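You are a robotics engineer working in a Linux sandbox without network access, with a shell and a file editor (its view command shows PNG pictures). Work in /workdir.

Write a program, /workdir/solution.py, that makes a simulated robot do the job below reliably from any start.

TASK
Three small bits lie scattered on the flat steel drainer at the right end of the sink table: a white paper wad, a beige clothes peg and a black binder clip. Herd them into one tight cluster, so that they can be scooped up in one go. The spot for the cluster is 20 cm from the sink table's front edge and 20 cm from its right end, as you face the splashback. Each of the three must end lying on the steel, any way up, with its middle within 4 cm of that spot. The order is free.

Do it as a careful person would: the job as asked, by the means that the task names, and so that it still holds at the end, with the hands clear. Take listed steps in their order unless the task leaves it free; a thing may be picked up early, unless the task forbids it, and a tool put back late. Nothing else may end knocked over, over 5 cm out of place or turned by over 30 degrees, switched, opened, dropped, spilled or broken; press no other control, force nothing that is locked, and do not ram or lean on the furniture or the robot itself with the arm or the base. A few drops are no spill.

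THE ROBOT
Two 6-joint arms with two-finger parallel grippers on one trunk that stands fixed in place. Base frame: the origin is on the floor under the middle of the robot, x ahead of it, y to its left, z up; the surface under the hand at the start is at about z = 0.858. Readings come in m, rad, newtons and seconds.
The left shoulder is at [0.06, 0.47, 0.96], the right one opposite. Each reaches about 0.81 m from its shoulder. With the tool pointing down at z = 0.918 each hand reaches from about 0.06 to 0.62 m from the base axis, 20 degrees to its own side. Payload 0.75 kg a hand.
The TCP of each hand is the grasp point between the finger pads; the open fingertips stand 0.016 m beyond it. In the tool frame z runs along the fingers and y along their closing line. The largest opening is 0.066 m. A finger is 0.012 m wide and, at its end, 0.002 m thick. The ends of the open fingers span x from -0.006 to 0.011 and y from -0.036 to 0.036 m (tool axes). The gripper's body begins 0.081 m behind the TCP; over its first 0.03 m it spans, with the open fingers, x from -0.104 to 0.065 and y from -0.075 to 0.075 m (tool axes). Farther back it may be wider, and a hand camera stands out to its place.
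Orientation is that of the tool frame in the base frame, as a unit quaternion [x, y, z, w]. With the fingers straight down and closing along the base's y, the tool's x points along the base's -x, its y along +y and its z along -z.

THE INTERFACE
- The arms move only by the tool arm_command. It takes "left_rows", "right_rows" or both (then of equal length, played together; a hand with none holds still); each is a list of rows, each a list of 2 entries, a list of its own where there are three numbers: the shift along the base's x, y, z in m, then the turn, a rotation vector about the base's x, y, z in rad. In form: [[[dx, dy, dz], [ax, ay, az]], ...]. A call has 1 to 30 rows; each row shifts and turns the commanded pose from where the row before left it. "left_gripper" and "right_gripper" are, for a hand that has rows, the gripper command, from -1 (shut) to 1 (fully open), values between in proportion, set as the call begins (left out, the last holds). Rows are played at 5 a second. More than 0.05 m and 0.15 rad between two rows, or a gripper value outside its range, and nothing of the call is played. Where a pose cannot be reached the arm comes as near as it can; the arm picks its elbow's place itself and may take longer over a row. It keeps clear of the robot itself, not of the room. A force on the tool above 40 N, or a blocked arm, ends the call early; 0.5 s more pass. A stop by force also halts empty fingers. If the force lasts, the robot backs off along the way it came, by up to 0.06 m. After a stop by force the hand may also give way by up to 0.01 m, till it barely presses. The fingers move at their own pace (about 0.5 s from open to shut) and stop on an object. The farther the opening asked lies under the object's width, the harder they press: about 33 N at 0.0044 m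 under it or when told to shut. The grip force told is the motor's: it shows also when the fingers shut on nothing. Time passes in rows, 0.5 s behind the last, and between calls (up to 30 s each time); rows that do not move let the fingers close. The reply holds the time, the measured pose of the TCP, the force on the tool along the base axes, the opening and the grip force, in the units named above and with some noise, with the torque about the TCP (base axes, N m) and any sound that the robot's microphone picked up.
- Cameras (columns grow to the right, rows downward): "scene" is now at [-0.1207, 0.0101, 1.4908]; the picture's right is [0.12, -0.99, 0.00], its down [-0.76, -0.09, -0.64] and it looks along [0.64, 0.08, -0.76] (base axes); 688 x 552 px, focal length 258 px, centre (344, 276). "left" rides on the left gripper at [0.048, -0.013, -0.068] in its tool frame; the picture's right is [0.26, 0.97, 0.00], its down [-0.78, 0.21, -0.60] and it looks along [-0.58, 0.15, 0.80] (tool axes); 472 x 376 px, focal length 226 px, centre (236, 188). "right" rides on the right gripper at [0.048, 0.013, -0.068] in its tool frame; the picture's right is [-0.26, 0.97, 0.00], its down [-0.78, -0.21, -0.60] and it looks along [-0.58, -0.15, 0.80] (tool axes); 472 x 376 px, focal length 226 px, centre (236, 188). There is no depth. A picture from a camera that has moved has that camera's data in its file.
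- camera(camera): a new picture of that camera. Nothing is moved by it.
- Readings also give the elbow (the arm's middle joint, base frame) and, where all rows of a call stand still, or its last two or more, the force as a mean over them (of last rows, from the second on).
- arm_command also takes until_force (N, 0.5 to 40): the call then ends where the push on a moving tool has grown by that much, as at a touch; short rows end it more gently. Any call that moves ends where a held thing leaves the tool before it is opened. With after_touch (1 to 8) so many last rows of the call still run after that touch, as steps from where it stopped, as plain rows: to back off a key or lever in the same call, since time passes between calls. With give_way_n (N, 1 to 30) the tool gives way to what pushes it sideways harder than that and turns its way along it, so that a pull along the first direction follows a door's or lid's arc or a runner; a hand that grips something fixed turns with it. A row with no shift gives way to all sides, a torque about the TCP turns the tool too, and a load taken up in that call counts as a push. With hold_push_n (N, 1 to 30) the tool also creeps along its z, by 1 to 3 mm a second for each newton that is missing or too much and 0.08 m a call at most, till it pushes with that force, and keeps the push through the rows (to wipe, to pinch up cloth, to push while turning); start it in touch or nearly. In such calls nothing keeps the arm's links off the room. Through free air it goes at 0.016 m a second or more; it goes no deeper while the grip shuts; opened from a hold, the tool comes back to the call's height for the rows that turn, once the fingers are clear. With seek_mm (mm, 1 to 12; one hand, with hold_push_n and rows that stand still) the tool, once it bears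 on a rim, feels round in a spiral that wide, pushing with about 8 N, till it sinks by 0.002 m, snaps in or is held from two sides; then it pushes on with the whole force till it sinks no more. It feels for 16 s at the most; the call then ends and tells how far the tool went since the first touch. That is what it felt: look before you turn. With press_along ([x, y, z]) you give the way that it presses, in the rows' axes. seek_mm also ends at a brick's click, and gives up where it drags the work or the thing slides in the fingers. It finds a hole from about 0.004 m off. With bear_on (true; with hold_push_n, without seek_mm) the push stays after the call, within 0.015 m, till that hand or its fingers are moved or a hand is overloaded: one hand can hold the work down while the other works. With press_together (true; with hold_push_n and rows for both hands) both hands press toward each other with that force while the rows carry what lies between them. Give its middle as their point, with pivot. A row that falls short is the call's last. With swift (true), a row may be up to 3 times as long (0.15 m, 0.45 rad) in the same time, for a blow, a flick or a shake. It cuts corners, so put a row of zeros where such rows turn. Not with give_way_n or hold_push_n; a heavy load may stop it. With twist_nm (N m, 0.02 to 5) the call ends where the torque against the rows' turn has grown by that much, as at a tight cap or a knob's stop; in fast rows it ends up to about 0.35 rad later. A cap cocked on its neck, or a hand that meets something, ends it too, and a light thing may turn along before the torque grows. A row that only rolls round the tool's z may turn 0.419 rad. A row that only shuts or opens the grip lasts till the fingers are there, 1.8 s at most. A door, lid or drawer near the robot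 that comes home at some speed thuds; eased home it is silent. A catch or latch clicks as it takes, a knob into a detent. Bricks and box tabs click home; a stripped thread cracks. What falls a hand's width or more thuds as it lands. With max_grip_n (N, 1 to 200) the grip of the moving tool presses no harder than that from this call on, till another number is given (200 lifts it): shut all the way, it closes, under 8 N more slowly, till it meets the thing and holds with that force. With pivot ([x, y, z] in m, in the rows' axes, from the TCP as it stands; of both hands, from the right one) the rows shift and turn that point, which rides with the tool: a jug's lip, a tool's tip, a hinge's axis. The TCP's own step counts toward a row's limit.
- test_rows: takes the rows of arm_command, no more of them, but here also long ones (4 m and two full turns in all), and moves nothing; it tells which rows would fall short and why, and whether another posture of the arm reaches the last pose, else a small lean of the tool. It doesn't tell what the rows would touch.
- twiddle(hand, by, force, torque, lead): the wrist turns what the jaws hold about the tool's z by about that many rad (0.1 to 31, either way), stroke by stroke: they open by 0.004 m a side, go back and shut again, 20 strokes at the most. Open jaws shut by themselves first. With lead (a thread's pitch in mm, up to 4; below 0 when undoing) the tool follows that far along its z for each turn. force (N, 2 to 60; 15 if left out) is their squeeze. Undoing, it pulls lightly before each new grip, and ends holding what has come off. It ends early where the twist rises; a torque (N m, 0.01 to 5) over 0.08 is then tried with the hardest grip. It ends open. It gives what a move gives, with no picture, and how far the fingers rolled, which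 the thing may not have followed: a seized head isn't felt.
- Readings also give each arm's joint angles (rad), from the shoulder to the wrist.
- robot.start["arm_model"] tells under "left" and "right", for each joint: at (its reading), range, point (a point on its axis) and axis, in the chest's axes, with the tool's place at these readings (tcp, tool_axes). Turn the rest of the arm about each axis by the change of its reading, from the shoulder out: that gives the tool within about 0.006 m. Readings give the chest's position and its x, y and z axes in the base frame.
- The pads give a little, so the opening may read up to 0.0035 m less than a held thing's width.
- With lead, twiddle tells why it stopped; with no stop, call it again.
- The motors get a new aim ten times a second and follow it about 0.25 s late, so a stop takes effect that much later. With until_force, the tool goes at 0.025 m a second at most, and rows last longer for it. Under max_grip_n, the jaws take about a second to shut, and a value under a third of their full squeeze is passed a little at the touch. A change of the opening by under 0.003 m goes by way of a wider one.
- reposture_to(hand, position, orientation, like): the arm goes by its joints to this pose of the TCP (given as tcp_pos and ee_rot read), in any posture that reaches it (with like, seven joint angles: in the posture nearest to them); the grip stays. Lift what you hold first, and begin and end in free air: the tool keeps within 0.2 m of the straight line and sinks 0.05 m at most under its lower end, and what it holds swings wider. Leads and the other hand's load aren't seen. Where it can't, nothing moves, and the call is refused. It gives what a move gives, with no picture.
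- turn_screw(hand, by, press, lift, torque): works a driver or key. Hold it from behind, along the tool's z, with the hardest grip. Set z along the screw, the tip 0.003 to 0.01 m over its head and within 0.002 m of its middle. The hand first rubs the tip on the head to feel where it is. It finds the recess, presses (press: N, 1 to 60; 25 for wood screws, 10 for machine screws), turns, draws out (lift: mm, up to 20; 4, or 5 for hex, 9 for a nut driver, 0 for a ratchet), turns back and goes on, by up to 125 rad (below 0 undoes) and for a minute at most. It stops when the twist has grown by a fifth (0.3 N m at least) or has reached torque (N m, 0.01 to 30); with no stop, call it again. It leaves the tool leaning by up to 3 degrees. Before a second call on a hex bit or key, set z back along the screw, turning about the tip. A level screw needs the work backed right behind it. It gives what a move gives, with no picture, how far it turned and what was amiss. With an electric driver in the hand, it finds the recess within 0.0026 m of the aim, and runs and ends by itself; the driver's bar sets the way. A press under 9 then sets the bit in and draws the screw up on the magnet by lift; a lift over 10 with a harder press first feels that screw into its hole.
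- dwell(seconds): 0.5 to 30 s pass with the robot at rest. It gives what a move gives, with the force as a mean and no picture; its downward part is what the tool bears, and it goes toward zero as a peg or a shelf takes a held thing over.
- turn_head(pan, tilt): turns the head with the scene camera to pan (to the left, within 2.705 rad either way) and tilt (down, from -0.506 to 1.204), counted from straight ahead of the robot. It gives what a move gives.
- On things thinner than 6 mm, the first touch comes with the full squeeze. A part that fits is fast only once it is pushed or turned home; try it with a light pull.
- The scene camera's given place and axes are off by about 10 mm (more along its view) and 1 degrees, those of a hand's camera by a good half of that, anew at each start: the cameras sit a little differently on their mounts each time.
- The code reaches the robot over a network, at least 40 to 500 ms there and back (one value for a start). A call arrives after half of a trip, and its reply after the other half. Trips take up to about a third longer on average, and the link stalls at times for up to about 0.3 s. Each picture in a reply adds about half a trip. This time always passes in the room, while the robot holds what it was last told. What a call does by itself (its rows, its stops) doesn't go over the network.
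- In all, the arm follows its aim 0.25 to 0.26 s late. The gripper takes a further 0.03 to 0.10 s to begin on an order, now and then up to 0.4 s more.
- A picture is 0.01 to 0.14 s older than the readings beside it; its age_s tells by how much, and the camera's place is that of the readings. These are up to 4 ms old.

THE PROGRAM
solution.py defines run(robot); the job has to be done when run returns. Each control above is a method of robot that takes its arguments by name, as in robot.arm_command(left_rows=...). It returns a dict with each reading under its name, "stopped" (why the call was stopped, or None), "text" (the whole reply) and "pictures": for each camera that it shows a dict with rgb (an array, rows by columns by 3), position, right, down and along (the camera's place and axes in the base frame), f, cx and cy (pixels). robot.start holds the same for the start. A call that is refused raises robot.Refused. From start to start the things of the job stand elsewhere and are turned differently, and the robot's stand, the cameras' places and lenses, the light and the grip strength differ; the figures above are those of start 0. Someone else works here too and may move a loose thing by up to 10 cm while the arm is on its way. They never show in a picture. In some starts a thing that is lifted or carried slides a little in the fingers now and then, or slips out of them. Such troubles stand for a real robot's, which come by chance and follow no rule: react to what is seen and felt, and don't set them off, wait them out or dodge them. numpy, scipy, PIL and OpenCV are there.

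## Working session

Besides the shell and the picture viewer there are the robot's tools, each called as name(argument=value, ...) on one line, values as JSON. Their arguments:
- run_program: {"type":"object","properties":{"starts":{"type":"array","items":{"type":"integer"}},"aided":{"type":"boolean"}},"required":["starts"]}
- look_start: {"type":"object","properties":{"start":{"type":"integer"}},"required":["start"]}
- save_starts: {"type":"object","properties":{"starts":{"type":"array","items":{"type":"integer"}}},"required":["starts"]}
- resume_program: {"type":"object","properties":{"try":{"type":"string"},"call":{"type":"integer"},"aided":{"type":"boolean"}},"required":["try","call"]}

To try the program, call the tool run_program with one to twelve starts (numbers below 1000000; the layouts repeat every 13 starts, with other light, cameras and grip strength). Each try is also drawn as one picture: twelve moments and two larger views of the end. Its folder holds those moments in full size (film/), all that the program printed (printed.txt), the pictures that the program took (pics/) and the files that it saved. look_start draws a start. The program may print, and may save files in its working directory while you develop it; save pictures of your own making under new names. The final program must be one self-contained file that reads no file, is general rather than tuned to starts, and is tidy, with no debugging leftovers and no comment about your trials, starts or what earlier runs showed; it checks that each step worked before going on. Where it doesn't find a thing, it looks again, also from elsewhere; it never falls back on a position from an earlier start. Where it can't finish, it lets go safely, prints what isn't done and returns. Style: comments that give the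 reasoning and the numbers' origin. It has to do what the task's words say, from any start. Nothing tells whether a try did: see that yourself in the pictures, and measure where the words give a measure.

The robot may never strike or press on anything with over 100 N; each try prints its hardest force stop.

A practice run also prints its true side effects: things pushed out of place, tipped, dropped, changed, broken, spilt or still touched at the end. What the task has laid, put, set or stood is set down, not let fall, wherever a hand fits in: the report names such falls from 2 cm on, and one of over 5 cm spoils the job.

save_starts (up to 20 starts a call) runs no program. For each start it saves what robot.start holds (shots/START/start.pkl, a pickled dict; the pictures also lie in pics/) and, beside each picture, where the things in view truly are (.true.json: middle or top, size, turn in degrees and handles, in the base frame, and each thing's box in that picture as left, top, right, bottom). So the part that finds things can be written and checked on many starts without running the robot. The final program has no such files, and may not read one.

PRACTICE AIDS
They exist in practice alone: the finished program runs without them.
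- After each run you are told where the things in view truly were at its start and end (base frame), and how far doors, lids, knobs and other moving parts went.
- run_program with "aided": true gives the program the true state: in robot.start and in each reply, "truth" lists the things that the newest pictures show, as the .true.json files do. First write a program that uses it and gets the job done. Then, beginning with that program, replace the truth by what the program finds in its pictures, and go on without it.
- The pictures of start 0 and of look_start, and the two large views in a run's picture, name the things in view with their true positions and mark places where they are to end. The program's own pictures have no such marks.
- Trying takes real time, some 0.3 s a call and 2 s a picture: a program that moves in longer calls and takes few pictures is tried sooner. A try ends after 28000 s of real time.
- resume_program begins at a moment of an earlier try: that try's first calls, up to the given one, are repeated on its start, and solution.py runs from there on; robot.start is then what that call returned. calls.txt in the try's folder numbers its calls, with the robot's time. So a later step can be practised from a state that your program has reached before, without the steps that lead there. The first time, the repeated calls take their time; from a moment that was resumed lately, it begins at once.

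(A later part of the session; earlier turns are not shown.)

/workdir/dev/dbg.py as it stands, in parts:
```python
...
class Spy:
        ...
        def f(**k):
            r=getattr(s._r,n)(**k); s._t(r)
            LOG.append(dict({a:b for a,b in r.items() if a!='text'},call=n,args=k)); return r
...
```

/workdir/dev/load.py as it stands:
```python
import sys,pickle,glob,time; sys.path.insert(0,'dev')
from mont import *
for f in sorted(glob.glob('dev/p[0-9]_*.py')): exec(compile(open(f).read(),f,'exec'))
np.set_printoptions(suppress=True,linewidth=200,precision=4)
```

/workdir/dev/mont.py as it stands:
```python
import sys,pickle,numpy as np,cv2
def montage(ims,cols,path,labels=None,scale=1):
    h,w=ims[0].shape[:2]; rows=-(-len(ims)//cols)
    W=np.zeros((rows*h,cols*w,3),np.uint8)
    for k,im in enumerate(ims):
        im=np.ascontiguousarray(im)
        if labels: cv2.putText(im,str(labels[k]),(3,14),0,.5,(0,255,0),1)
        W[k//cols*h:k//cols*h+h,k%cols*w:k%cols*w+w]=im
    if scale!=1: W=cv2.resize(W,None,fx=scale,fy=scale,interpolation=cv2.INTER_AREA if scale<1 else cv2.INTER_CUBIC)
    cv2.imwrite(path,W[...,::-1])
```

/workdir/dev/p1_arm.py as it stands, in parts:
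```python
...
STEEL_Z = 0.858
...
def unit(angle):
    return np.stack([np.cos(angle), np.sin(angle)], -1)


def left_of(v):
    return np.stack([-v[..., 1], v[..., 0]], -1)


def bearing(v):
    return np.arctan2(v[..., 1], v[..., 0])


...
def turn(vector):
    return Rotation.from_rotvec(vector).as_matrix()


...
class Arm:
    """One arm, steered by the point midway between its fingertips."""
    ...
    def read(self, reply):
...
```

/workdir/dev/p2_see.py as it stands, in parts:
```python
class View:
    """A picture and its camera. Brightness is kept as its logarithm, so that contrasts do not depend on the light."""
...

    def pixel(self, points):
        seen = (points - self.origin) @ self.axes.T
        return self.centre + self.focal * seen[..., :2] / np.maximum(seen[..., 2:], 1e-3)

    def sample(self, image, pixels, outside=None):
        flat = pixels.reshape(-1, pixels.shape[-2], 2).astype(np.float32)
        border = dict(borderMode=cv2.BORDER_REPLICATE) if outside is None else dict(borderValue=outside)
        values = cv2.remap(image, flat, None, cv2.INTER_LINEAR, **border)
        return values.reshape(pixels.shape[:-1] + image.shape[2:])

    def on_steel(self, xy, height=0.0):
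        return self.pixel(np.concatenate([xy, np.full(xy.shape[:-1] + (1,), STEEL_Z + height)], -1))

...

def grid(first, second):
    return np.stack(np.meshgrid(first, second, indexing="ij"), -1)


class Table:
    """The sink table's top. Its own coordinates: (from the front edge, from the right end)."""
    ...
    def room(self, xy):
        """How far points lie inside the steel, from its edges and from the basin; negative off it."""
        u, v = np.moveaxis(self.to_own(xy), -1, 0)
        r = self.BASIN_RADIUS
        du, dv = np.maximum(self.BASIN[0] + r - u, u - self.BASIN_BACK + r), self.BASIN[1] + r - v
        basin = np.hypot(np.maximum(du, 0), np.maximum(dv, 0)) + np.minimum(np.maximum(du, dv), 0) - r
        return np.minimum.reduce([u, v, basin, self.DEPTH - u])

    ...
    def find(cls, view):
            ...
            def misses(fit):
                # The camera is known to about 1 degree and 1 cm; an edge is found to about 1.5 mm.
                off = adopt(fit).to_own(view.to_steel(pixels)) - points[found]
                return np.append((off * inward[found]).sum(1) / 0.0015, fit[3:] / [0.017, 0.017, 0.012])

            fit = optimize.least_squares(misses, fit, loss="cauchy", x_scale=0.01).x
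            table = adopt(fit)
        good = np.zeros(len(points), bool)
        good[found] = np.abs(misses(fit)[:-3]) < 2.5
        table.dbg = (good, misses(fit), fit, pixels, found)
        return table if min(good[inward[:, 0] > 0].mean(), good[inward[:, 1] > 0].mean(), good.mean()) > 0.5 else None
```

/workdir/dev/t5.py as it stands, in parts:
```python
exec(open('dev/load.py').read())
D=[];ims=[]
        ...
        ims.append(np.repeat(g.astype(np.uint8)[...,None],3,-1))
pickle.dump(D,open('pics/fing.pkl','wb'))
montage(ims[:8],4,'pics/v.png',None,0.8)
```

View /workdir/pics/v.png

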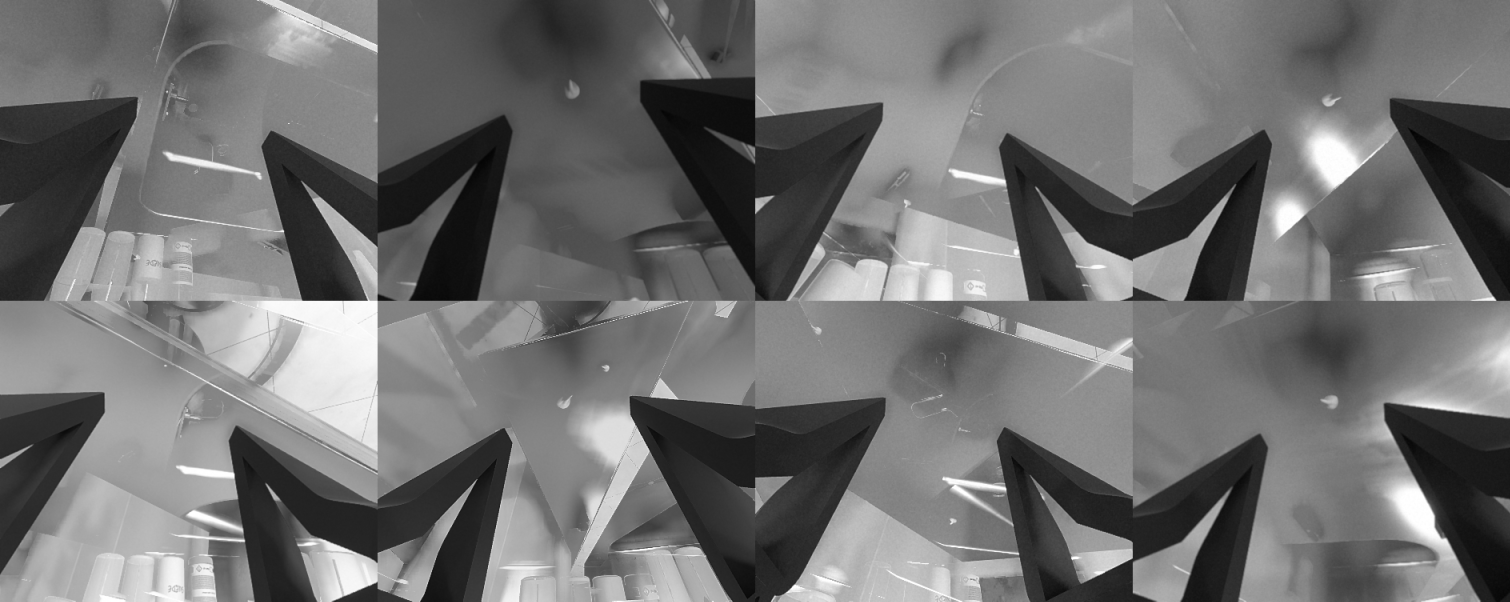

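```bash
cd /workdir; cat > dev/t6.py <<'E'
exec(open('dev/load.py').read())
D=pickle.load(open('pics/fing.pkl','rb'))
def model(m,w):
    # per finger: top edge far point, A, B, low edge far point
    xa,xb,sx,sy,sb,ya=m
    out=[]
    for s in(-1,1):
        A=np.array([xa,s*(w/2+ya),0]);B=np.array([xb,s*w/2,0])
        out.append([A+.03*np.array([sx,s*sy,-1]),A,B,B+.05*np.array([-sb,0,-1])])
    return np.array(out)
def proj(d,P,c):
    q=(P-d['o']-c[:3])@(d['ax']@turn(c[3:6]).T).T
    return np.array([235.5,187.5])+d['f']*(1+c[6])*q[...,:2]/q[...,2:]
for d in D:
    lg=cv2.GaussianBlur(np.log(d['g']+8).astype(np.float32),(0,0),.8)
    lo=np.percentile(lg[200:300,np.r_[0:60,410:470]],40); hi=np.median(lg[100:250,200:270])
    b=lg>lo+.55*(hi-lo); lab,n=ndimage.label(b); b=lab==np.bincount(lab[b]).argmax()
    c=max(cv2.findContours(b.astype(np.uint8),cv2.RETR_EXTERNAL,cv2.CHAIN_APPROX_NONE)[0],key=len)[:,0].astype(float)
    c=c[(c[:,0]>3)&(c[:,0]<468)&(c[:,1]>60)&(c[:,1]<300)]
    # corners
    tips=[]
    for left in(True,False):
        k=c[(c[:,0]<236)==left]; t=k[(k[:,0]*(1 if left else -1)-.6*k[:,1]).argmax()]
        tips.append(k[np.linalg.norm(k-t,axis=1)<75])
    d['pts']=tips
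def dist(pts,poly):
    best=None
    for i,(a,b) in enumerate(zip(poly[:-1],poly[1:])):
        t=(b-a)/np.linalg.norm(b-a); s=np.clip((pts-a)@t,0 if i else -99,np.linalg.norm(b-a)+(99 if i==2 else 0))
        e=pts-a-s[:,None]*t; dd=np.linalg.norm(e,axis=1)*np.sign(e@left_of(t)+1e-9)
        best=dd if best is None else np.where(abs(dd)<abs(best),dd,best)
    return best
def res(x,sub=D,sr=.009,sf=.02):
    M=model(x[:6],.066); r=[]
    for k,d in enumerate(sub):
        c=x[6+7*k:13+7*k]; P=proj(d,M,c)
        for pts,poly in zip(d['pts'],P): r.append(dist(pts[::3],poly)/2)
        r.append(c/[.005,.005,.005,sr,sr,sr,sf])
    return np.concatenate(r)
x0=np.r_[.006,-.006,.1,.4,.1,.002,np.zeros(7*len(D))]
x=optimize.least_squares(res,x0,x_scale=np.r_[.003,.003,.1,.1,.1,.002,np.tile([.005]*3+[.01]*4,len(D))],loss='soft_l1',max_nfev=40).x
print(x[:6]); C=x[6:].reshape(-1,7); print((C*1000).round(1)); print((C*1000).mean(0),(C*1000).std(0)); r=res(x); print(np.percentile(abs(r)*2,[50,90,99]))
ims=[]
for d,c in list(zip(D,C))[:6]:
    im=np.repeat(d['g'].astype(np.uint8)[...,None],3,-1).copy()
    cv2.polylines(im,[(p*16).astype(np.int32) for p in proj(d,model(x[:6],.066),c)],False,(255,0,0),1,cv2.LINE_AA,4); ims.append(im)
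montage(ims,3,'pics/v.png')
E
time python dev/t6.py
```

```text
[ 0.009  -0.0025  0.2337  0.339   0.1658 -0.0009]
[[ -23.8  -20.9  -12.3   61.1    0.  -342.   -17.7]
 [ -14.9   18.6 -105.8   -0.5   -4.1    0.   -24.6]
 [   1.     1.2   -1.6    8.3   -1.2   -1.6   -3.5]
 [   1.2   -4.1   -2.2   -5.6   -1.4    3.6   -3.3]
 [  -1.8    9.5   -0.1   -0.8    0.9   -0.6   -2.8]
 [  -0.8   -1.    -2.4   -6.6   -9.1    4.5    2.7]
 [   0.7    1.4   -6.5    6.7   -4.6   -0.4   -4.3]
 [   0.5   -1.5   -0.2   -5.7   -3.6    1.3    2.2]
 [   0.5    3.5   -2.9    5.7   -1.1   -0.9   -3.3]
 [  -1.8   -2.7   -3.1   -3.9   -1.9   -6.1   -2.4]
 [   0.7   -0.6   -1.1    5.1    0.9    2.4   -4. ]
 [   2.5    5.6 -252.8   54.7   -1.2 -103.1 -135.8]
 [   0.8   -5.5   -5.    15.1    0.4    0.4   -8.9]
 [  -0.6    0.7  -10.8  -15.4    2.3    3.   -15.5]
 [   2.7    1.8   -7.9    9.9    0.7   -4.9  -12.4]
 [   4.1    1.5  -14.3   -8.1   -0.5    0.2  -12.5]
 [   4.3   -0.5   -8.6    7.2    1.8    0.6  -13.4]
 [  -1.4   -2.2   -2.1  -14.3   -0.9    5.4   -4.2]
 [  -8.7    4.6    8.1    5.     0.8   -9.1   -0. ]
 [   0.6    2.1    1.     2.9    2.3    0.8   -2.4]
 [   4.4    2.7 -192.5    1.1   -2.   -14.7  -88.5]
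 [   1.6    3.1    2.2    1.4    0.9    3.2   -0.9]
 [   1.9   -5.4   -3.4   -6.3    1.8    2.1   -8.7]]
[ -1.1368   0.5255 -27.1504   5.0895  -0.8085 -19.8223 -15.8353] [ 6.3364  6.7718 64.6108 17.9179  2.5853 71.9278 31.2297]
[ 0.3243  1.0501 18.3619]
real	0m23.601s
user	0m27.939s
sys	0m0.100s
```

View /workdir/pics/v.png

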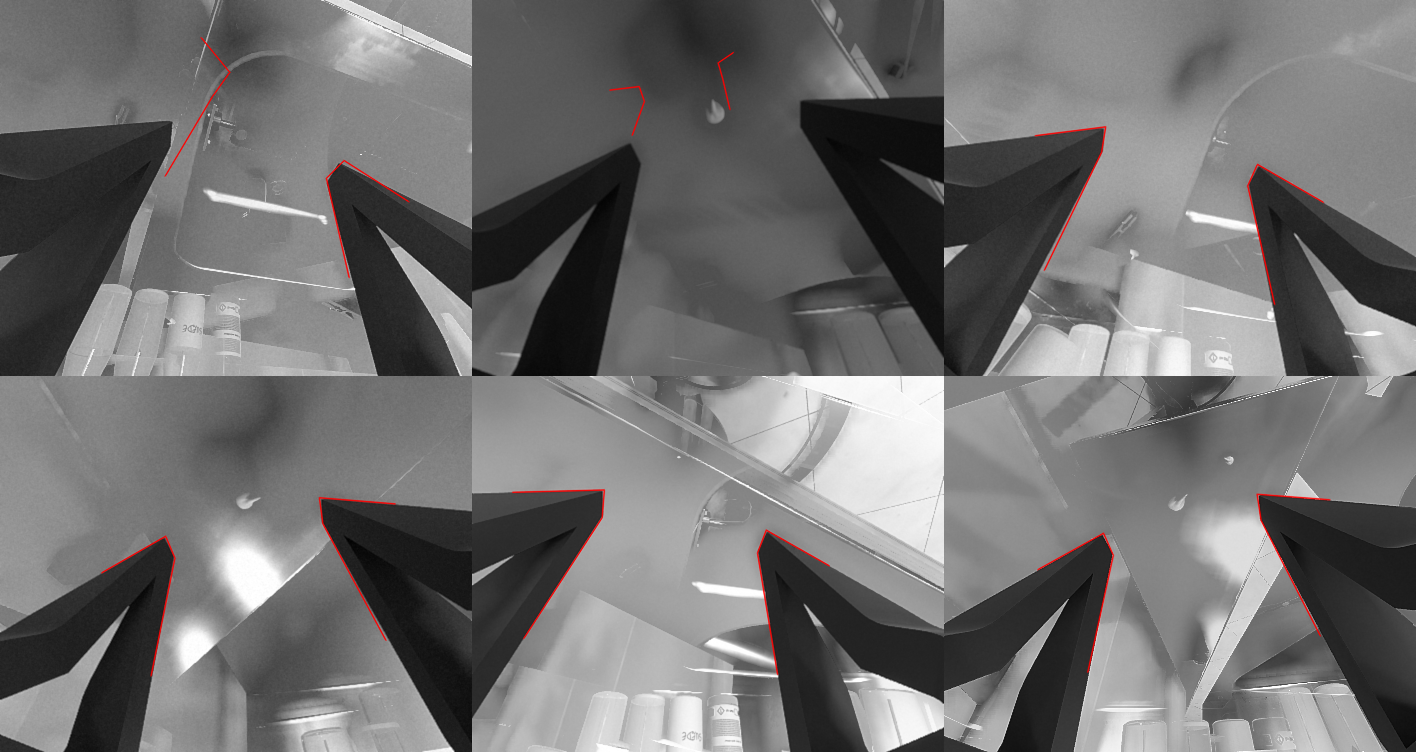

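```bash
cd /workdir; python - <<'E'
s=open('dev/t6.py').read()
s=s.replace("def dist(","D=[d for i,d in enumerate(D) if i not in(0,1,11,20,18)]\ndef dist(")
s=s.replace("x0=np.r_[.006,-.006,.1,.4,.1,.002","x0=np.r_[.008,-.004,.23,.34,.16,.0")
s=s.replace("print((C*1000).round(1)); ","")
open('dev/t6.py','w').write(s)
E
time python dev/t6.py
```

```text
[ 0.0079 -0.003   0.2474  0.2955  0.1709 -0.0005]
[ 0.0269  0.1004 -4.4335 -0.0507 -0.7901  0.7575 -7.2878] [ 1.5849  3.4736  4.1152 10.2921  3.1657  2.7477  6.7537]
[0.2929 0.7265 1.8173]
real	0m7.390s
user	0m9.513s
sys	0m0.080s
```

```bash
cd /workdir; python - <<'E'
s=open('dev/p2_see.py').read()
s=s.replace('''def grid(first, second):
    return np.stack(np.meshgrid(first, second, indexing="ij"), -1)
''','''def grid(*steps):
    return np.stack(np.meshgrid(*steps, indexing="ij"), -1)


class HandCamera:
    """A hand's camera. It sits some millimetres off its given place, so it is placed by the fingers that it sees."""

    # A finger's outline, fitted to pictures of it: down its outer edge on the camera's side, along its end and up
    # its inner edge. Tool x, distance outwards from the pad, tool z from the end.
    FINGER = np.array([[0.0154, 0.008, -0.03], [0.008, -0.001, 0], [-0.003, -0.0005, 0], [-0.0115, -0.0005, -0.05]])

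    def __init__(self, arm, picture):
        view = View(picture)
        self.axes = view.axes @ arm.rot                 # both in the tool's axes, from between the fingertips
        self.given = (view.origin - arm.tip) @ arm.rot
        self.brightest = view.log.mean(-1)
        self.shift = np.zeros(3)

    def outlines(self, width):
        return np.array([(self.FINGER + [0, width / 2, 0]) * [1, side, 1] for side in (-1, 1)])

    def settle(self, view):
        """Move the camera till the open fingers' outline lies on that of the parts that are dark in every picture."""
        self.brightest = np.maximum(self.brightest, view.log.mean(-1))
        ends = self.outlines(Arm.OPEN)
        parts = np.linspace(0.08, 0.92, 8)[:, None, None, None]
        points = ends[:, :-1] + parts * np.diff(ends, axis=1)
        outward = unit(bearing(left_of(np.diff(view.project(ends - self.given, self.axes), axis=1))))
        outward *= np.array([-1, 1])[:, None, None]
        self.shift = np.zeros(3)
        for step, count, gap in ((0.002, 8, 4.0), (0.0005, 5, 1.5)):
            shifts = self.shift + step * grid(*[np.arange(-count, count + 1)] * 3).reshape(-1, 3)
            pixels = view.project(points - self.given - shifts[:, None, None, None], self.axes)
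            inside, outside = (view.sample(self.brightest, (pixels + way * gap * outward).reshape(len(shifts), -1, 2))
                               for way in (-1, 1))
            self.shift = shifts[np.tanh((outside - inside) / 0.6).sum(1).argmax()]

    def view(self, picture, width):
        """The picture as seen from where the camera truly is, with the fingers masked."""
        view = View(picture)
        if width > Arm.OPEN - 0.001:
            self.settle(view)
        for side, outline in zip((-1, 1), view.project(self.outlines(width) - self.given - self.shift, self.axes)):
            top, low = (tip + 10 * (far - tip) for tip, far in (outline[[1, 0]], outline[[2, 3]]))
            cv2.fillPoly(view.hidden, [np.array([top, outline[1], outline[2], low], np.int32)], 1.0)
        view.origin += self.shift @ self.axes.T @ view.axes
        return view
''')
s=s.replace('''    def pixel(self, points):
        seen = (points - self.origin) @ self.axes.T
        return''','''    def project(self, rays, axes):
        seen = rays @ axes.T
        return''')
s=s.replace('''        return self.pixel(np.concatenate([xy, np.full(xy.shape[:-1] + (1,), STEEL_Z + height)], -1))''','''        return self.project(np.concatenate([xy, np.full(xy.shape[:-1] + (1,), STEEL_Z)], -1) - self.origin, self.axes)''').replace("def on_steel(self, xy, height=0.0)","def on_steel(self, xy)")
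s=s.replace("        table.dbg = (good, misses(fit), fit, pixels, found)\n","")
s=s.replace("for side, outline in zip((-1, 1), view.project(self.outlines(width) - self.given - self.shift, self.axes)):","for outline in view.project(self.outlines(width) - self.given - self.shift, self.axes):")
open('dev/p2_see.py','w').write(s)
E
cat > dev/t7.py <<'E'
exec(open('dev/load.py').read())
class Rb: pass
ims=[]
for st in range(13,25):
    L=pickle.load(open(f'runs/006_start{st}/log.pkl','rb')); rb=Rb(); rb.start=L[0]
    for side in('left','right'):
        A=Arm(rb,side); C=HandCamera(A,L[0]['pictures'][side]); s=f'{st} {side} {(C.given*1000).round(1)}'
        for k,(p,r) in enumerate([(L[i-1]['pictures'][side],r) for i,r in enumerate(L) if r['call']=='note' and r['tag']=='look' and r['side']==side]):
            t=time.time(); v=C.view(p,r['width']); s+=f' {(C.shift*1000).round(1)}'
            if k==0:
                im=p['rgb'].copy(); im[...,0]=np.minimum(im[...,0]+60*v.hidden,255); ims.append(im)
        print(s,'%.2f'%(time.time()-t))
montage(ims[:20],5,'pics/v.png',None,.6)
E
python dev/t7.py
```

```text
13 left [ 46.7 -12.9 -83.1] [-6. -5.  6.] [-6. -5.  6.] [-6. -5.  6.] 0.03
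13 right [ 47.5  12.1 -82. ] [-9.5 -5.   1. ] [-9.5 -5.   1. ] 0.03
14 left [ 48.4 -12.9 -83. ] [-1.5  0.5  1. ] [-1.   0.5  0. ] [-1.5  0.5  1. ] 0.03
14 right [ 48.4  13.6 -82.5] [-2.5 -4.5  0. ] [-2.5 -4.5  0. ] 0.03
15 left [ 47.1 -12.3 -83.3] [-3. 10.  2.] [-3. 10.  2.] [-3. 10.  2.] 0.02
15 right [ 46.9  12.8 -83.1] [-2.5 -2.   0. ] [-2.5 -2.   0. ] 0.03
16 left [ 47.9 -12.6 -83.1] [-1.5  0.5 -5. ] [-1.5  0.5 -5. ] [-1.5  0.5 -5. ] 0.02
16 right [ 48.   13.2 -82.6] [-1.  -1.5  0.5] [-0.5 -1.5  0. ] 0.02
17 left [ 47.3 -11.8 -83.3] [ 0.5  2.5 -1.5] [ 0.5  2.5 -1.5] [ 0.5  2.5 -1.5] 0.02
17 right [ 46.7  12.9 -82.3] [-3. -2. -2.] [-3. -2. -2.] 0.03
18 left [ 47.3 -12.  -83. ] [ 0.  -1.   0.5] [ 0.  -1.   0.5] [ 0.  -1.   0.5] 0.03
18 right [ 46.8  13.1 -82.3] [ 2.5 -2.   3.5] [ 2.5 -2.   3.5] 0.03
19 left [ 47.8 -12.9 -83.4] [ 0.  -6.5 -3.5] [ 0.  -6.5 -3.5] [ 0.  -6.5 -3.5] 0.03
19 right [ 48.3  13.  -82.7] [ -1.    2.  -10.5] [ -1.    2.  -10.5] 0.03
20 left [ 47.3 -13.  -83.3] [ 2.   1.5 -7. ] [ 2.   1.5 -7. ] [ 2.   1.5 -7. ] 0.03
20 right [ 46.8  11.3 -81.4] [  4.   4. -13.] [  4.   4. -13.] 0.03
21 left [ 47.2 -13.4 -82.7] [ 3.5 -0.5 -7.5] [ 3.5 -0.5 -7.5] [ 3.5 -0.5 -7.5] 0.03
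21 right [ 48.   11.4 -82.3] [-2.  0. -1.] [-2.  0. -1.] 0.03
22 left [ 47.6 -12.3 -83.2] [-9.5  5.   9.5] [-9.5  5.  10. ] 0.02
22 right [ 46.8  13.4 -83.2] 0.03
23 left [ 47.2 -12.8 -83.1] [-0.5  3.   3. ] [-0.5  3.   3. ] [-0.5  3.   3. ] 0.03
23 right [ 47.1  11.8 -82.9] [-1.  -1.5  0.5] [-1.  -1.5  0.5] 0.03
24 left [ 47.8 -12.9 -83.2] [0.5 3.5 4. ] [0.5 3.5 4. ] [0.5 3.5 4. ] 0.03
24 right [ 48.5  12.6 -82.3] [ 0.5 -4.  -2.5] [ 0.5 -4.  -2.5] 0.03
```

View /workdir/pics/v.png

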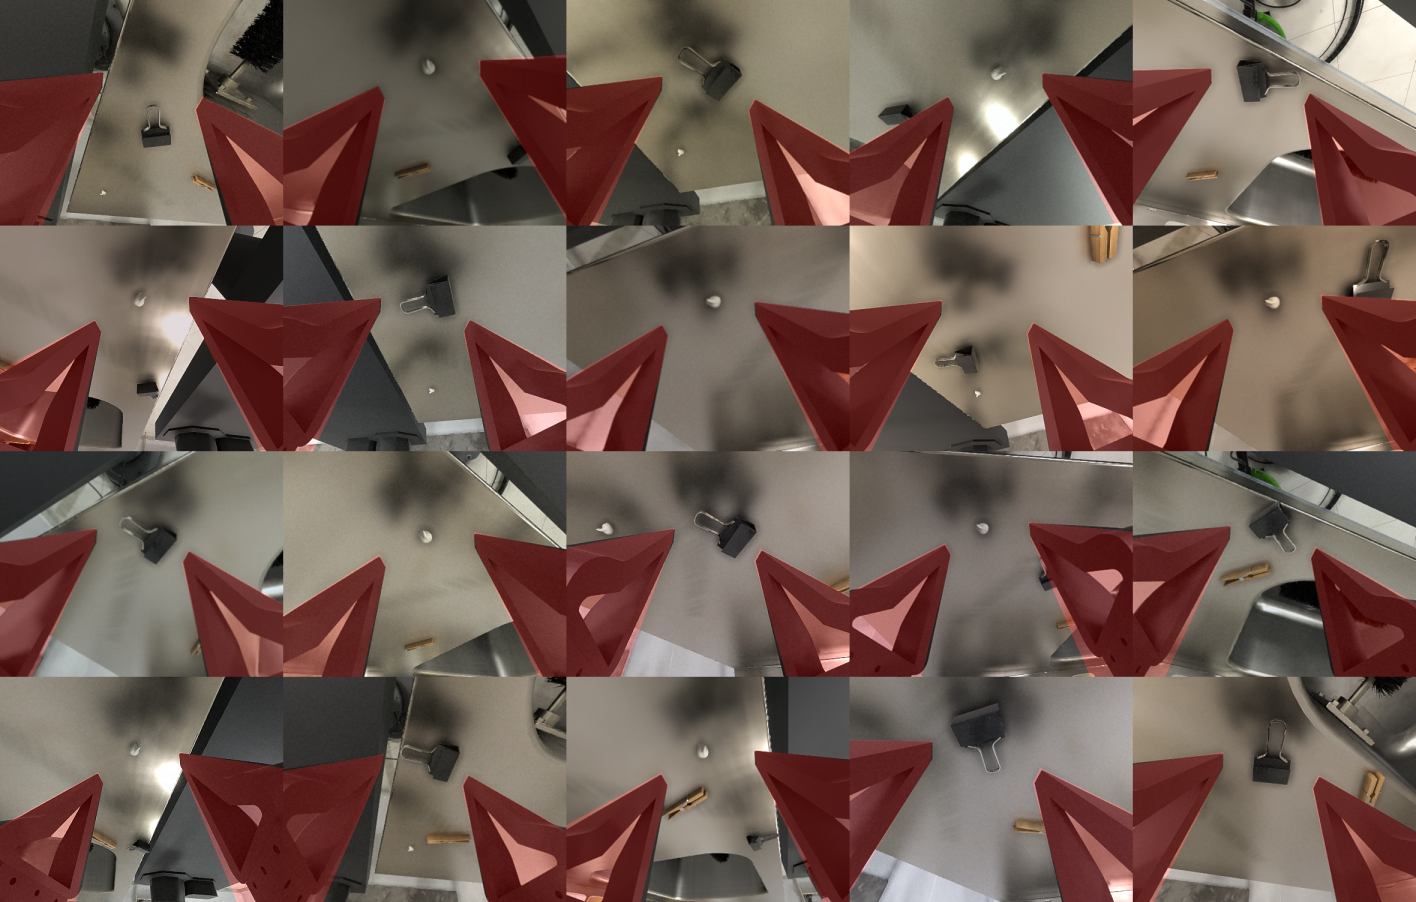

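```bash
cd /workdir; sed -i 's/((0.002, 8, 4.0), (0.0005, 5, 1.5))/((0.002, 10, 4.0), (0.0005, 5, 1.5))/' dev/p2_see.py
cat > dev/p3_bits.py <<'E'


def box(x, y, z):
    return grid(x, y, z).reshape(-1, 3)


class TopView:
    """A square of the steel's plane as seen from above, for sliding shapes over it."""

    BORDER = 0.07    # the longest bit reaches this far from its centre, with its height seen aslant

    def __init__(self, view, centre, reach, cell):
        self.view, self.centre, self.cell = view, np.array(centre), cell
        self.border, half = round(self.BORDER / cell), round(reach / cell)
        steps = np.arange(-half - self.border, half + self.border + 1) * cell
        self.size = 2 * half + 1
        everywhere = self.centre + grid(steps, steps)
        self.places = self.at(everywhere, (0, 0))
        pixels = view.on_steel(everywhere)
        log = view.sample(view.log, pixels)
        # An edge is smeared over about a pixel to either side.
        self.blur = max(0.002, 1.4 * np.linalg.norm(view.origin - [*centre, STEEL_Z]) / view.focal)
        self.shown = (self.smooth(view.sample(view.hidden, pixels, outside=1.0), 0.002) < 0.1).astype(np.float32)
        self.orange, self.white, self.dark = log[..., 0] - log[..., 2], log[..., 2], -log.mean(-1)
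        fine = self.smooth(np.abs(self.dark - self.smooth(self.dark, self.blur)), 0.001)
        self.lines = np.minimum(fine / 0.06, 1) * self.shown

    def smooth(self, field, sigma):
        return cv2.GaussianBlur(field, (0, 0), sigma / self.cell)

    def at(self, field, offset):
        """The field's values at this offset from every candidate place."""
        i, j = (min(max(self.border + round(o / self.cell), 0), 2 * self.border) for o in offset)
        return field[i:i + self.size, j:j + self.size]


class Bit:
    """One of the three things: the centre on which it slides, and the direction of its long axis."""

    MIDDLE = 0.0    # how far its middle lies ahead of that centre

    def __init__(self, xy, yaw, score=0.0):
        self.xy, self.yaw, self.score = np.array(xy), yaw, score

    @property
    def middle(self):
        return self.xy + self.MIDDLE * unit(self.yaw)

    @staticmethod
    def place(points, xy, yaw):
        return xy + points[..., :1] * unit(yaw) + points[..., 1:2] * left_of(unit(yaw))

    def discs(self):
        """Its footprint as a row of discs: centres and radii."""
        return self.place(self.DISCS, self.xy, self.yaw), self.DISCS[:, 2]

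    def gap_to(self, points):
        centres, radii = self.discs()
        return (np.linalg.norm(points[..., None, :] - centres, axis=-1) - radii).min(-1)

    @classmethod
    def seen_at(cls, top, points, yaw):
        """Where raised points of the thing show on the steel's plane, relative to its centre."""
        eye, height = top.view.origin[:2], top.view.origin[2] - STEEL_Z
        return eye + (cls.place(points, top.centre, yaw) - eye) * height / (height - points[:, 2:]) - top.centre

    @classmethod
    def contrast(cls, top, field, yaw, full):
        """Share of the body's outline along which `field` drops sharply outwards; reflections in the steel are blurred."""
        hull = cv2.convexHull(cls.seen_at(top, cls.BODY, yaw).astype(np.float32))[:, 0].astype(float)
        sides = np.roll(hull, -1, 0) - hull
        lengths = np.linalg.norm(sides, axis=1)
        ends = np.cumsum(lengths)
        way = (np.arange(32) + 0.5) / 32 * ends[-1]
        i = np.searchsorted(ends, way)
        tangents = sides[i] / lengths[i, None]
        points = hull[i] + tangents * (way - ends[i] + lengths[i])[:, None]
        return sum(np.clip((top.at(field, p + n) - top.at(field, p - n)) / full, -0.5, 1) * top.at(top.shown, p)
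                   for p, n in zip(points, top.blur * left_of(tangents))) / len(points)

    @classmethod
    def find(cls, view, table, centre, radius, others=()):
        """The best match within `radius` of `centre`, apart from the things in `others`; None if it is a poor one."""
        best = cls(centre, 0.0)
        for cell, reach, yaws in ((0.002, radius, cls.YAWS), (0.001, 0.01, cls.YAWS), (0.0005, 0.004, cls.FINE_YAWS)):
            top = TopView(view, best.xy, reach, cell)
            allowed = (table.room(top.places) > cls.MARGIN) & (top.at(top.shown, (0, 0)) > 0)
            for other in others:
                allowed &= other.gap_to(top.places) > 0.002
            yaws = yaws + (best.yaw if yaws is cls.FINE_YAWS else 0)
            scores = np.array([np.where(allowed, cls.match(top, yaw), -1) for yaw in yaws])
            k, i, j = np.unravel_index(scores.argmax(), scores.shape)
            best = cls(top.places[i, j], yaws[k], scores[k, i, j])
        return best if best.score > cls.SURE else None


class Peg(Bit):
    name = "clothes peg"
    BODY = box((-0.036, 0.036), (-0.006, 0.006), (0.0, 0.010))
    DISCS = np.array([[x, 0, 0.0065] for x in np.linspace(-0.03, 0.03, 9)])
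    YAWS, FINE_YAWS = np.radians(np.arange(0, 180, 6)), np.radians(np.arange(-4, 5, 2))
    MARGIN, SURE = -0.01, -1

    @classmethod
    def match(cls, top, yaw):
        return cls.contrast(top, top.orange, yaw, 0.6)


class Clip(Bit):
    name = "binder clip"
    # x runs from the centre of the black body to the wire handles, which lie flat at half its height.
    MIDDLE = 0.016
    BODY = np.vstack([box((-0.0105,), (-0.016, 0.016), (0.001, 0.016)), box((0.006,), (-0.016, 0.016), (0.015,)),
                      box((0.010,), (-0.016, 0.016), (0.005,))])
    WIRE = np.vstack([box(np.linspace(0.018, 0.039, 6), (-0.006, 0.006), (0.007,)), [0.042, 0, 0.007]])
    DISCS = np.array([[0, y, 0.012] for y in (-0.007, 0.007)] + [[x, 0, 0.007] for x in (0.016, 0.026, 0.036)])
    YAWS, FINE_YAWS = np.radians(np.arange(0, 360, 10)), np.radians(np.arange(-6, 7, 3))
    MARGIN, SURE = -0.01, -1

    @classmethod
    def match(cls, top, yaw):
        wire = sum(top.at(top.lines, p) for p in cls.seen_at(top, cls.WIRE, yaw)) / len(cls.WIRE)
        return 0.75 * cls.contrast(top, top.dark, yaw, 0.4) + 0.25 * wire


class Wad(Bit):
    name = "paper wad"
    DISCS = np.array([[0, 0, 0.0075]])
    YAWS, FINE_YAWS = np.zeros(1), np.zeros(1)
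    MARGIN, SURE = 0.008, -1

    @classmethod
    def match(cls, top, yaw):
        """A spot that is whiter than the steel on nearly every side; edges and glare are not."""
        middle = cls.seen_at(top, np.array([[0, 0, 0.006]]), yaw)[0]
        around = unit(np.arange(12) * np.pi / 6)
        inner = sum(top.at(top.white, middle + r * d) for d in around for r in (0.002, 0.004)) / 24
        ring = np.sort([top.at(top.white, middle + 0.012 * d) for d in around], axis=0)
        return inner - ring[-3:].mean(0)
E
cat > dev/t8.py <<'E'
exec(open('dev/load.py').read())
class Rb: pass
class Away:
    def __init__(s,b,r): s.b=b;s.r=r
    def gap_to(s,p): return s.b.gap_to(p)-s.r
def draw(im,v,b,col):
    c,r=b.discs()
    for ci,ri in zip(c,r):
        P=v.project(np.c_[ci+ri*unit(np.linspace(0,6.3,16)),np.full(16,STEEL_Z+.005)]-v.origin,v.axes)
        cv2.polylines(im,[(P*16).astype(np.int32)],True,col,1,cv2.LINE_AA,4)
K={k.name:k for k in(Peg,Clip,Wad)}
if __name__=='__main__':
  ims={k:[] for k in K}
  for st in range(13,25):
    L=pickle.load(open(f'runs/006_start{st}/log.pkl','rb')); rb=Rb(); rb.start=L[0]; s=f'{st} '
    sc=[r for r in L if r['call']=='camera'][0]; dr={t['name']:t for t in sc['truth']}['drainer']['top']; T=Table([dr[0]-.34,dr[1]-.2],0.)
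    for side in('left','right'):
        A=Arm(rb,side); C=HandCamera(A,L[0]['pictures'][side])
        for c,r in [(L[i-1],r) for i,r in enumerate(L) if r['call']=='note' and r['tag']=='look' and r['side']==side]:
            p=c['pictures'][side]; v=C.view(p,r['width'])
            if r['name']=='goal': continue
            k=K[r['name']]; b=k.find(v,T,r['tip'][:2],.045); f=k.find(v,T,r['tip'][:2],.045,[Away(b,.02)])
            tr={t['name']:t for t in c['truth']}.get(k.name); 
            e=(b.middle-tr['centre'][:2])*1000 if tr else np.zeros(2); m=180 if k is Peg else 360
            dy=(np.degrees(b.yaw)-tr['yaw']-(90 if k is Clip else 0)+m/2)%m-m/2 if tr and k is not Wad else 0
            s+=f'{k.__name__} {e.round(0)} {dy:4.0f} s={b.score:.2f}/{f.score:.2f} | '
            im=p['rgb'].copy(); draw(im,v,b,(0,255,0)); ims[k.name].append(im[:220,130:370])
    print(s)
  montage(sum(ims.values(),[]),8,'pics/v.png',None,.9)
E
python dev/t8.py
```

```text
13 Clip [-45.  55.]  151 s=0.55/0.58 | Peg [-3. -4.]   -2 s=0.65/0.12 | Wad [-3.  1.]    0 s=0.45/0.04 | 
14 Clip [-1. 11.]    1 s=0.85/0.25 | Peg [0. 6.]    2 s=0.54/0.12 | Wad [-1.  0.]    0 s=0.20/0.00 | 
15 Clip [-5.  8.]    3 s=0.87/0.51 | Peg [-2.  4.]    3 s=0.58/0.11 | Wad [ 3. -0.]    0 s=0.11/0.00 | 
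16 Clip [-3. -3.]    0 s=0.82/0.37 | Peg [ 1. -2.]    2 s=0.49/0.12 | Wad [-1.  8.]    0 s=0.50/0.01 | 
17 Clip [-4.  8.]    1 s=0.69/0.33 | Peg [-1.  7.]   -1 s=0.49/0.14 | Wad [0. 5.]    0 s=0.58/0.01 | 
18 Clip [-2. -4.]   -5 s=0.82/0.51 | Peg [ 4. -2.]   -2 s=0.48/0.12 | Wad [2. 3.]    0 s=0.32/0.01 | 
19 Clip [-3. -0.]    6 s=0.93/0.46 | Peg [-1.  3.]    2 s=0.53/0.16 | Wad [ 2. -1.]    0 s=0.49/0.01 | 
20 Clip [1. 7.]   -1 s=0.78/0.51 | Peg [-0.  0.]    0 s=0.47/0.12 | Wad [-37. -24.]    0 s=0.02/0.00 | 
21 Clip [-2. -1.]   -4 s=0.88/0.60 | Peg [ 2. -3.]    0 s=0.51/0.09 | Wad [ 1. -3.]    0 s=0.38/0.24 | 
22 Clip [ 4. -4.]    1 s=0.83/0.23 | Peg [-0. -3.]    2 s=0.57/0.15 | 
23 Clip [0. 4.]    2 s=0.89/0.43 | Peg [0. 3.]    0 s=0.61/0.17 | Wad [-5.  8.]    0 s=0.41/0.01 | 
24 Clip [4. 7.]    1 s=0.67/0.30 | Peg [4. 6.]    3 s=0.57/0.12 | Wad [3. 2.]    0 s=0.36/0.22 | 
```

View /workdir/pics/v.png

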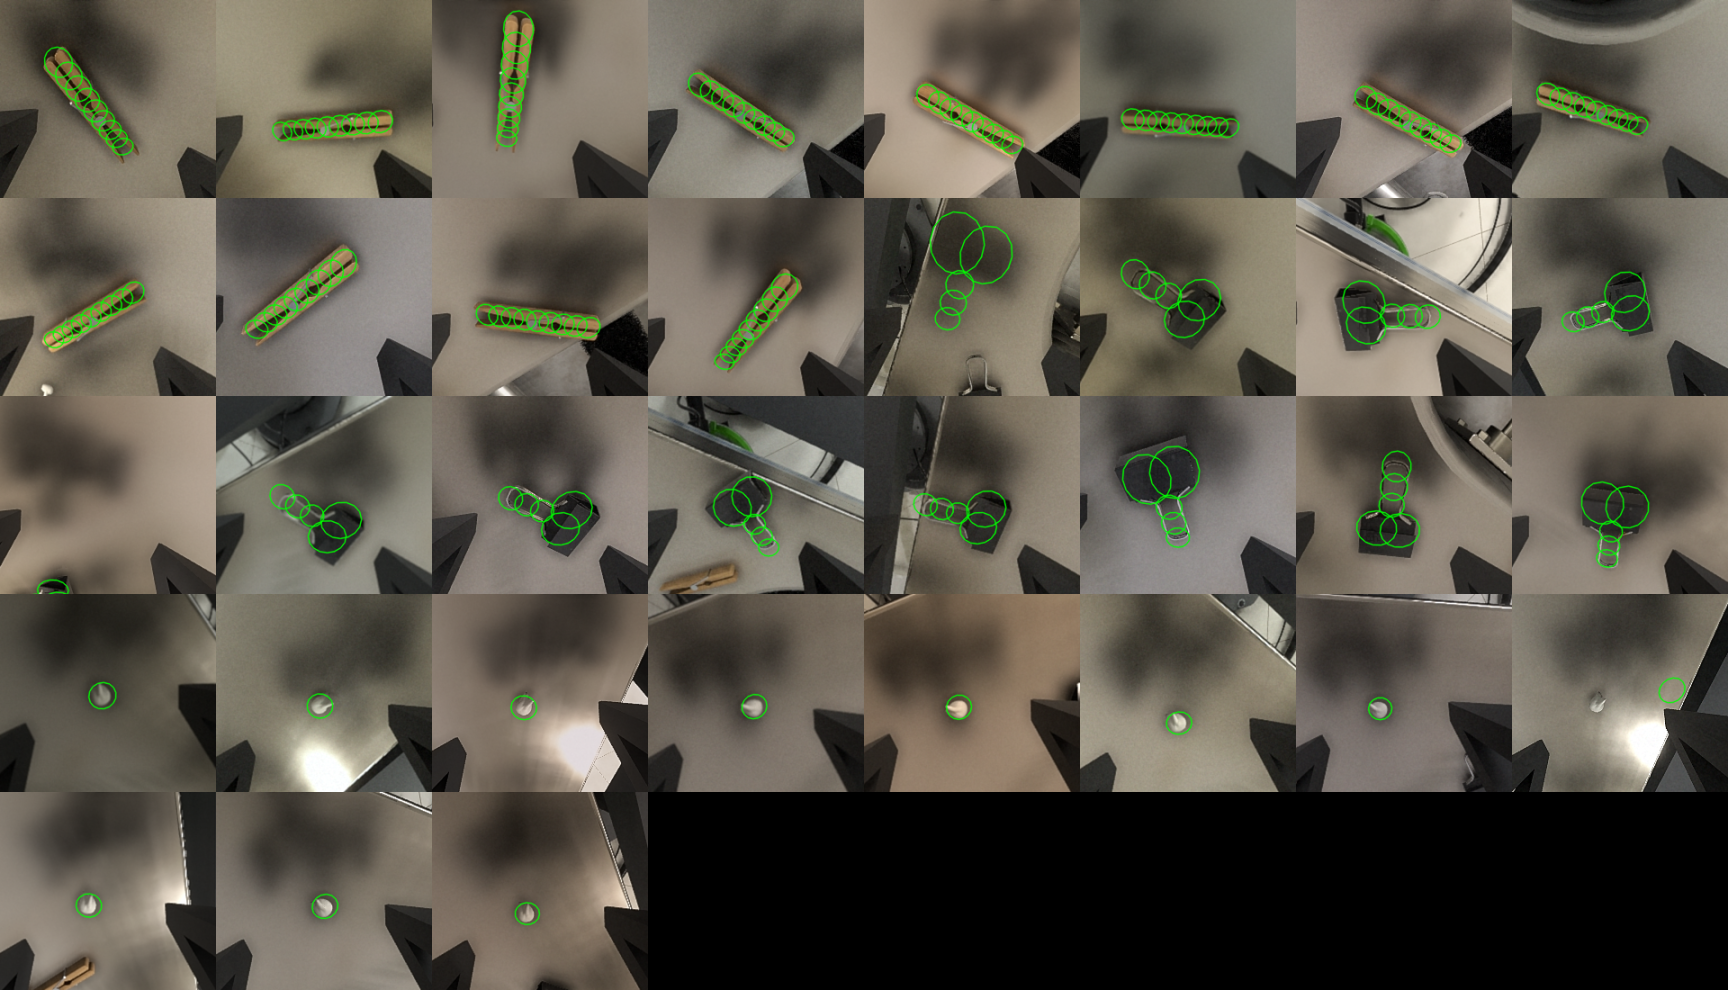

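```bash
cd /workdir; cat > dev/t9.py <<'E'
exec(open('dev/t8.py').read().split("if __name__")[0])
ims=[]
for st in (14,15,20,18,24,21):
    L=pickle.load(open(f'runs/006_start{st}/log.pkl','rb')); rb=Rb(); rb.start=L[0]; side='right'
    A=Arm(rb,side); C=HandCamera(A,L[0]['pictures'][side])
    c,r=[(L[i-1],r) for i,r in enumerate(L) if r['call']=='note' and r['tag']=='look' and r['side']==side][0]
    v=C.view(c['pictures'][side],r['width']); top=TopView(v,r['tip'][:2],.03,.0005)
    rgb=np.exp(v.sample(v.log,v.on_steel(top.places)))-8
    g=np.gradient(top.dark,top.cell*1000); a,b,d=(top.smooth(x,.0035) for x in(g[0]**2,g[0]*g[1],g[1]**2))
    lam=np.sqrt(np.maximum((a+d)/2-np.hypot((a-d)/2,b),0)); lam=top.at(lam,(0,0)); print(st,lam.max(),np.median(lam))
    ims.append(np.vstack([np.clip(rgb*1.3,0,255),np.repeat(np.clip(lam*2500,0,255)[...,None],3,-1)]).astype(np.uint8))
montage(ims,6,'pics/v.png',None,2)
E
python dev/t9.py
```

```text
14 0.09763768 0.016835695
15 0.08854418 0.010367232
20 0.07837067 0.013147682
18 0.09717898 0.015514752
24 0.10614895 0.01021283
21 0.10703192 0.0076275296
```

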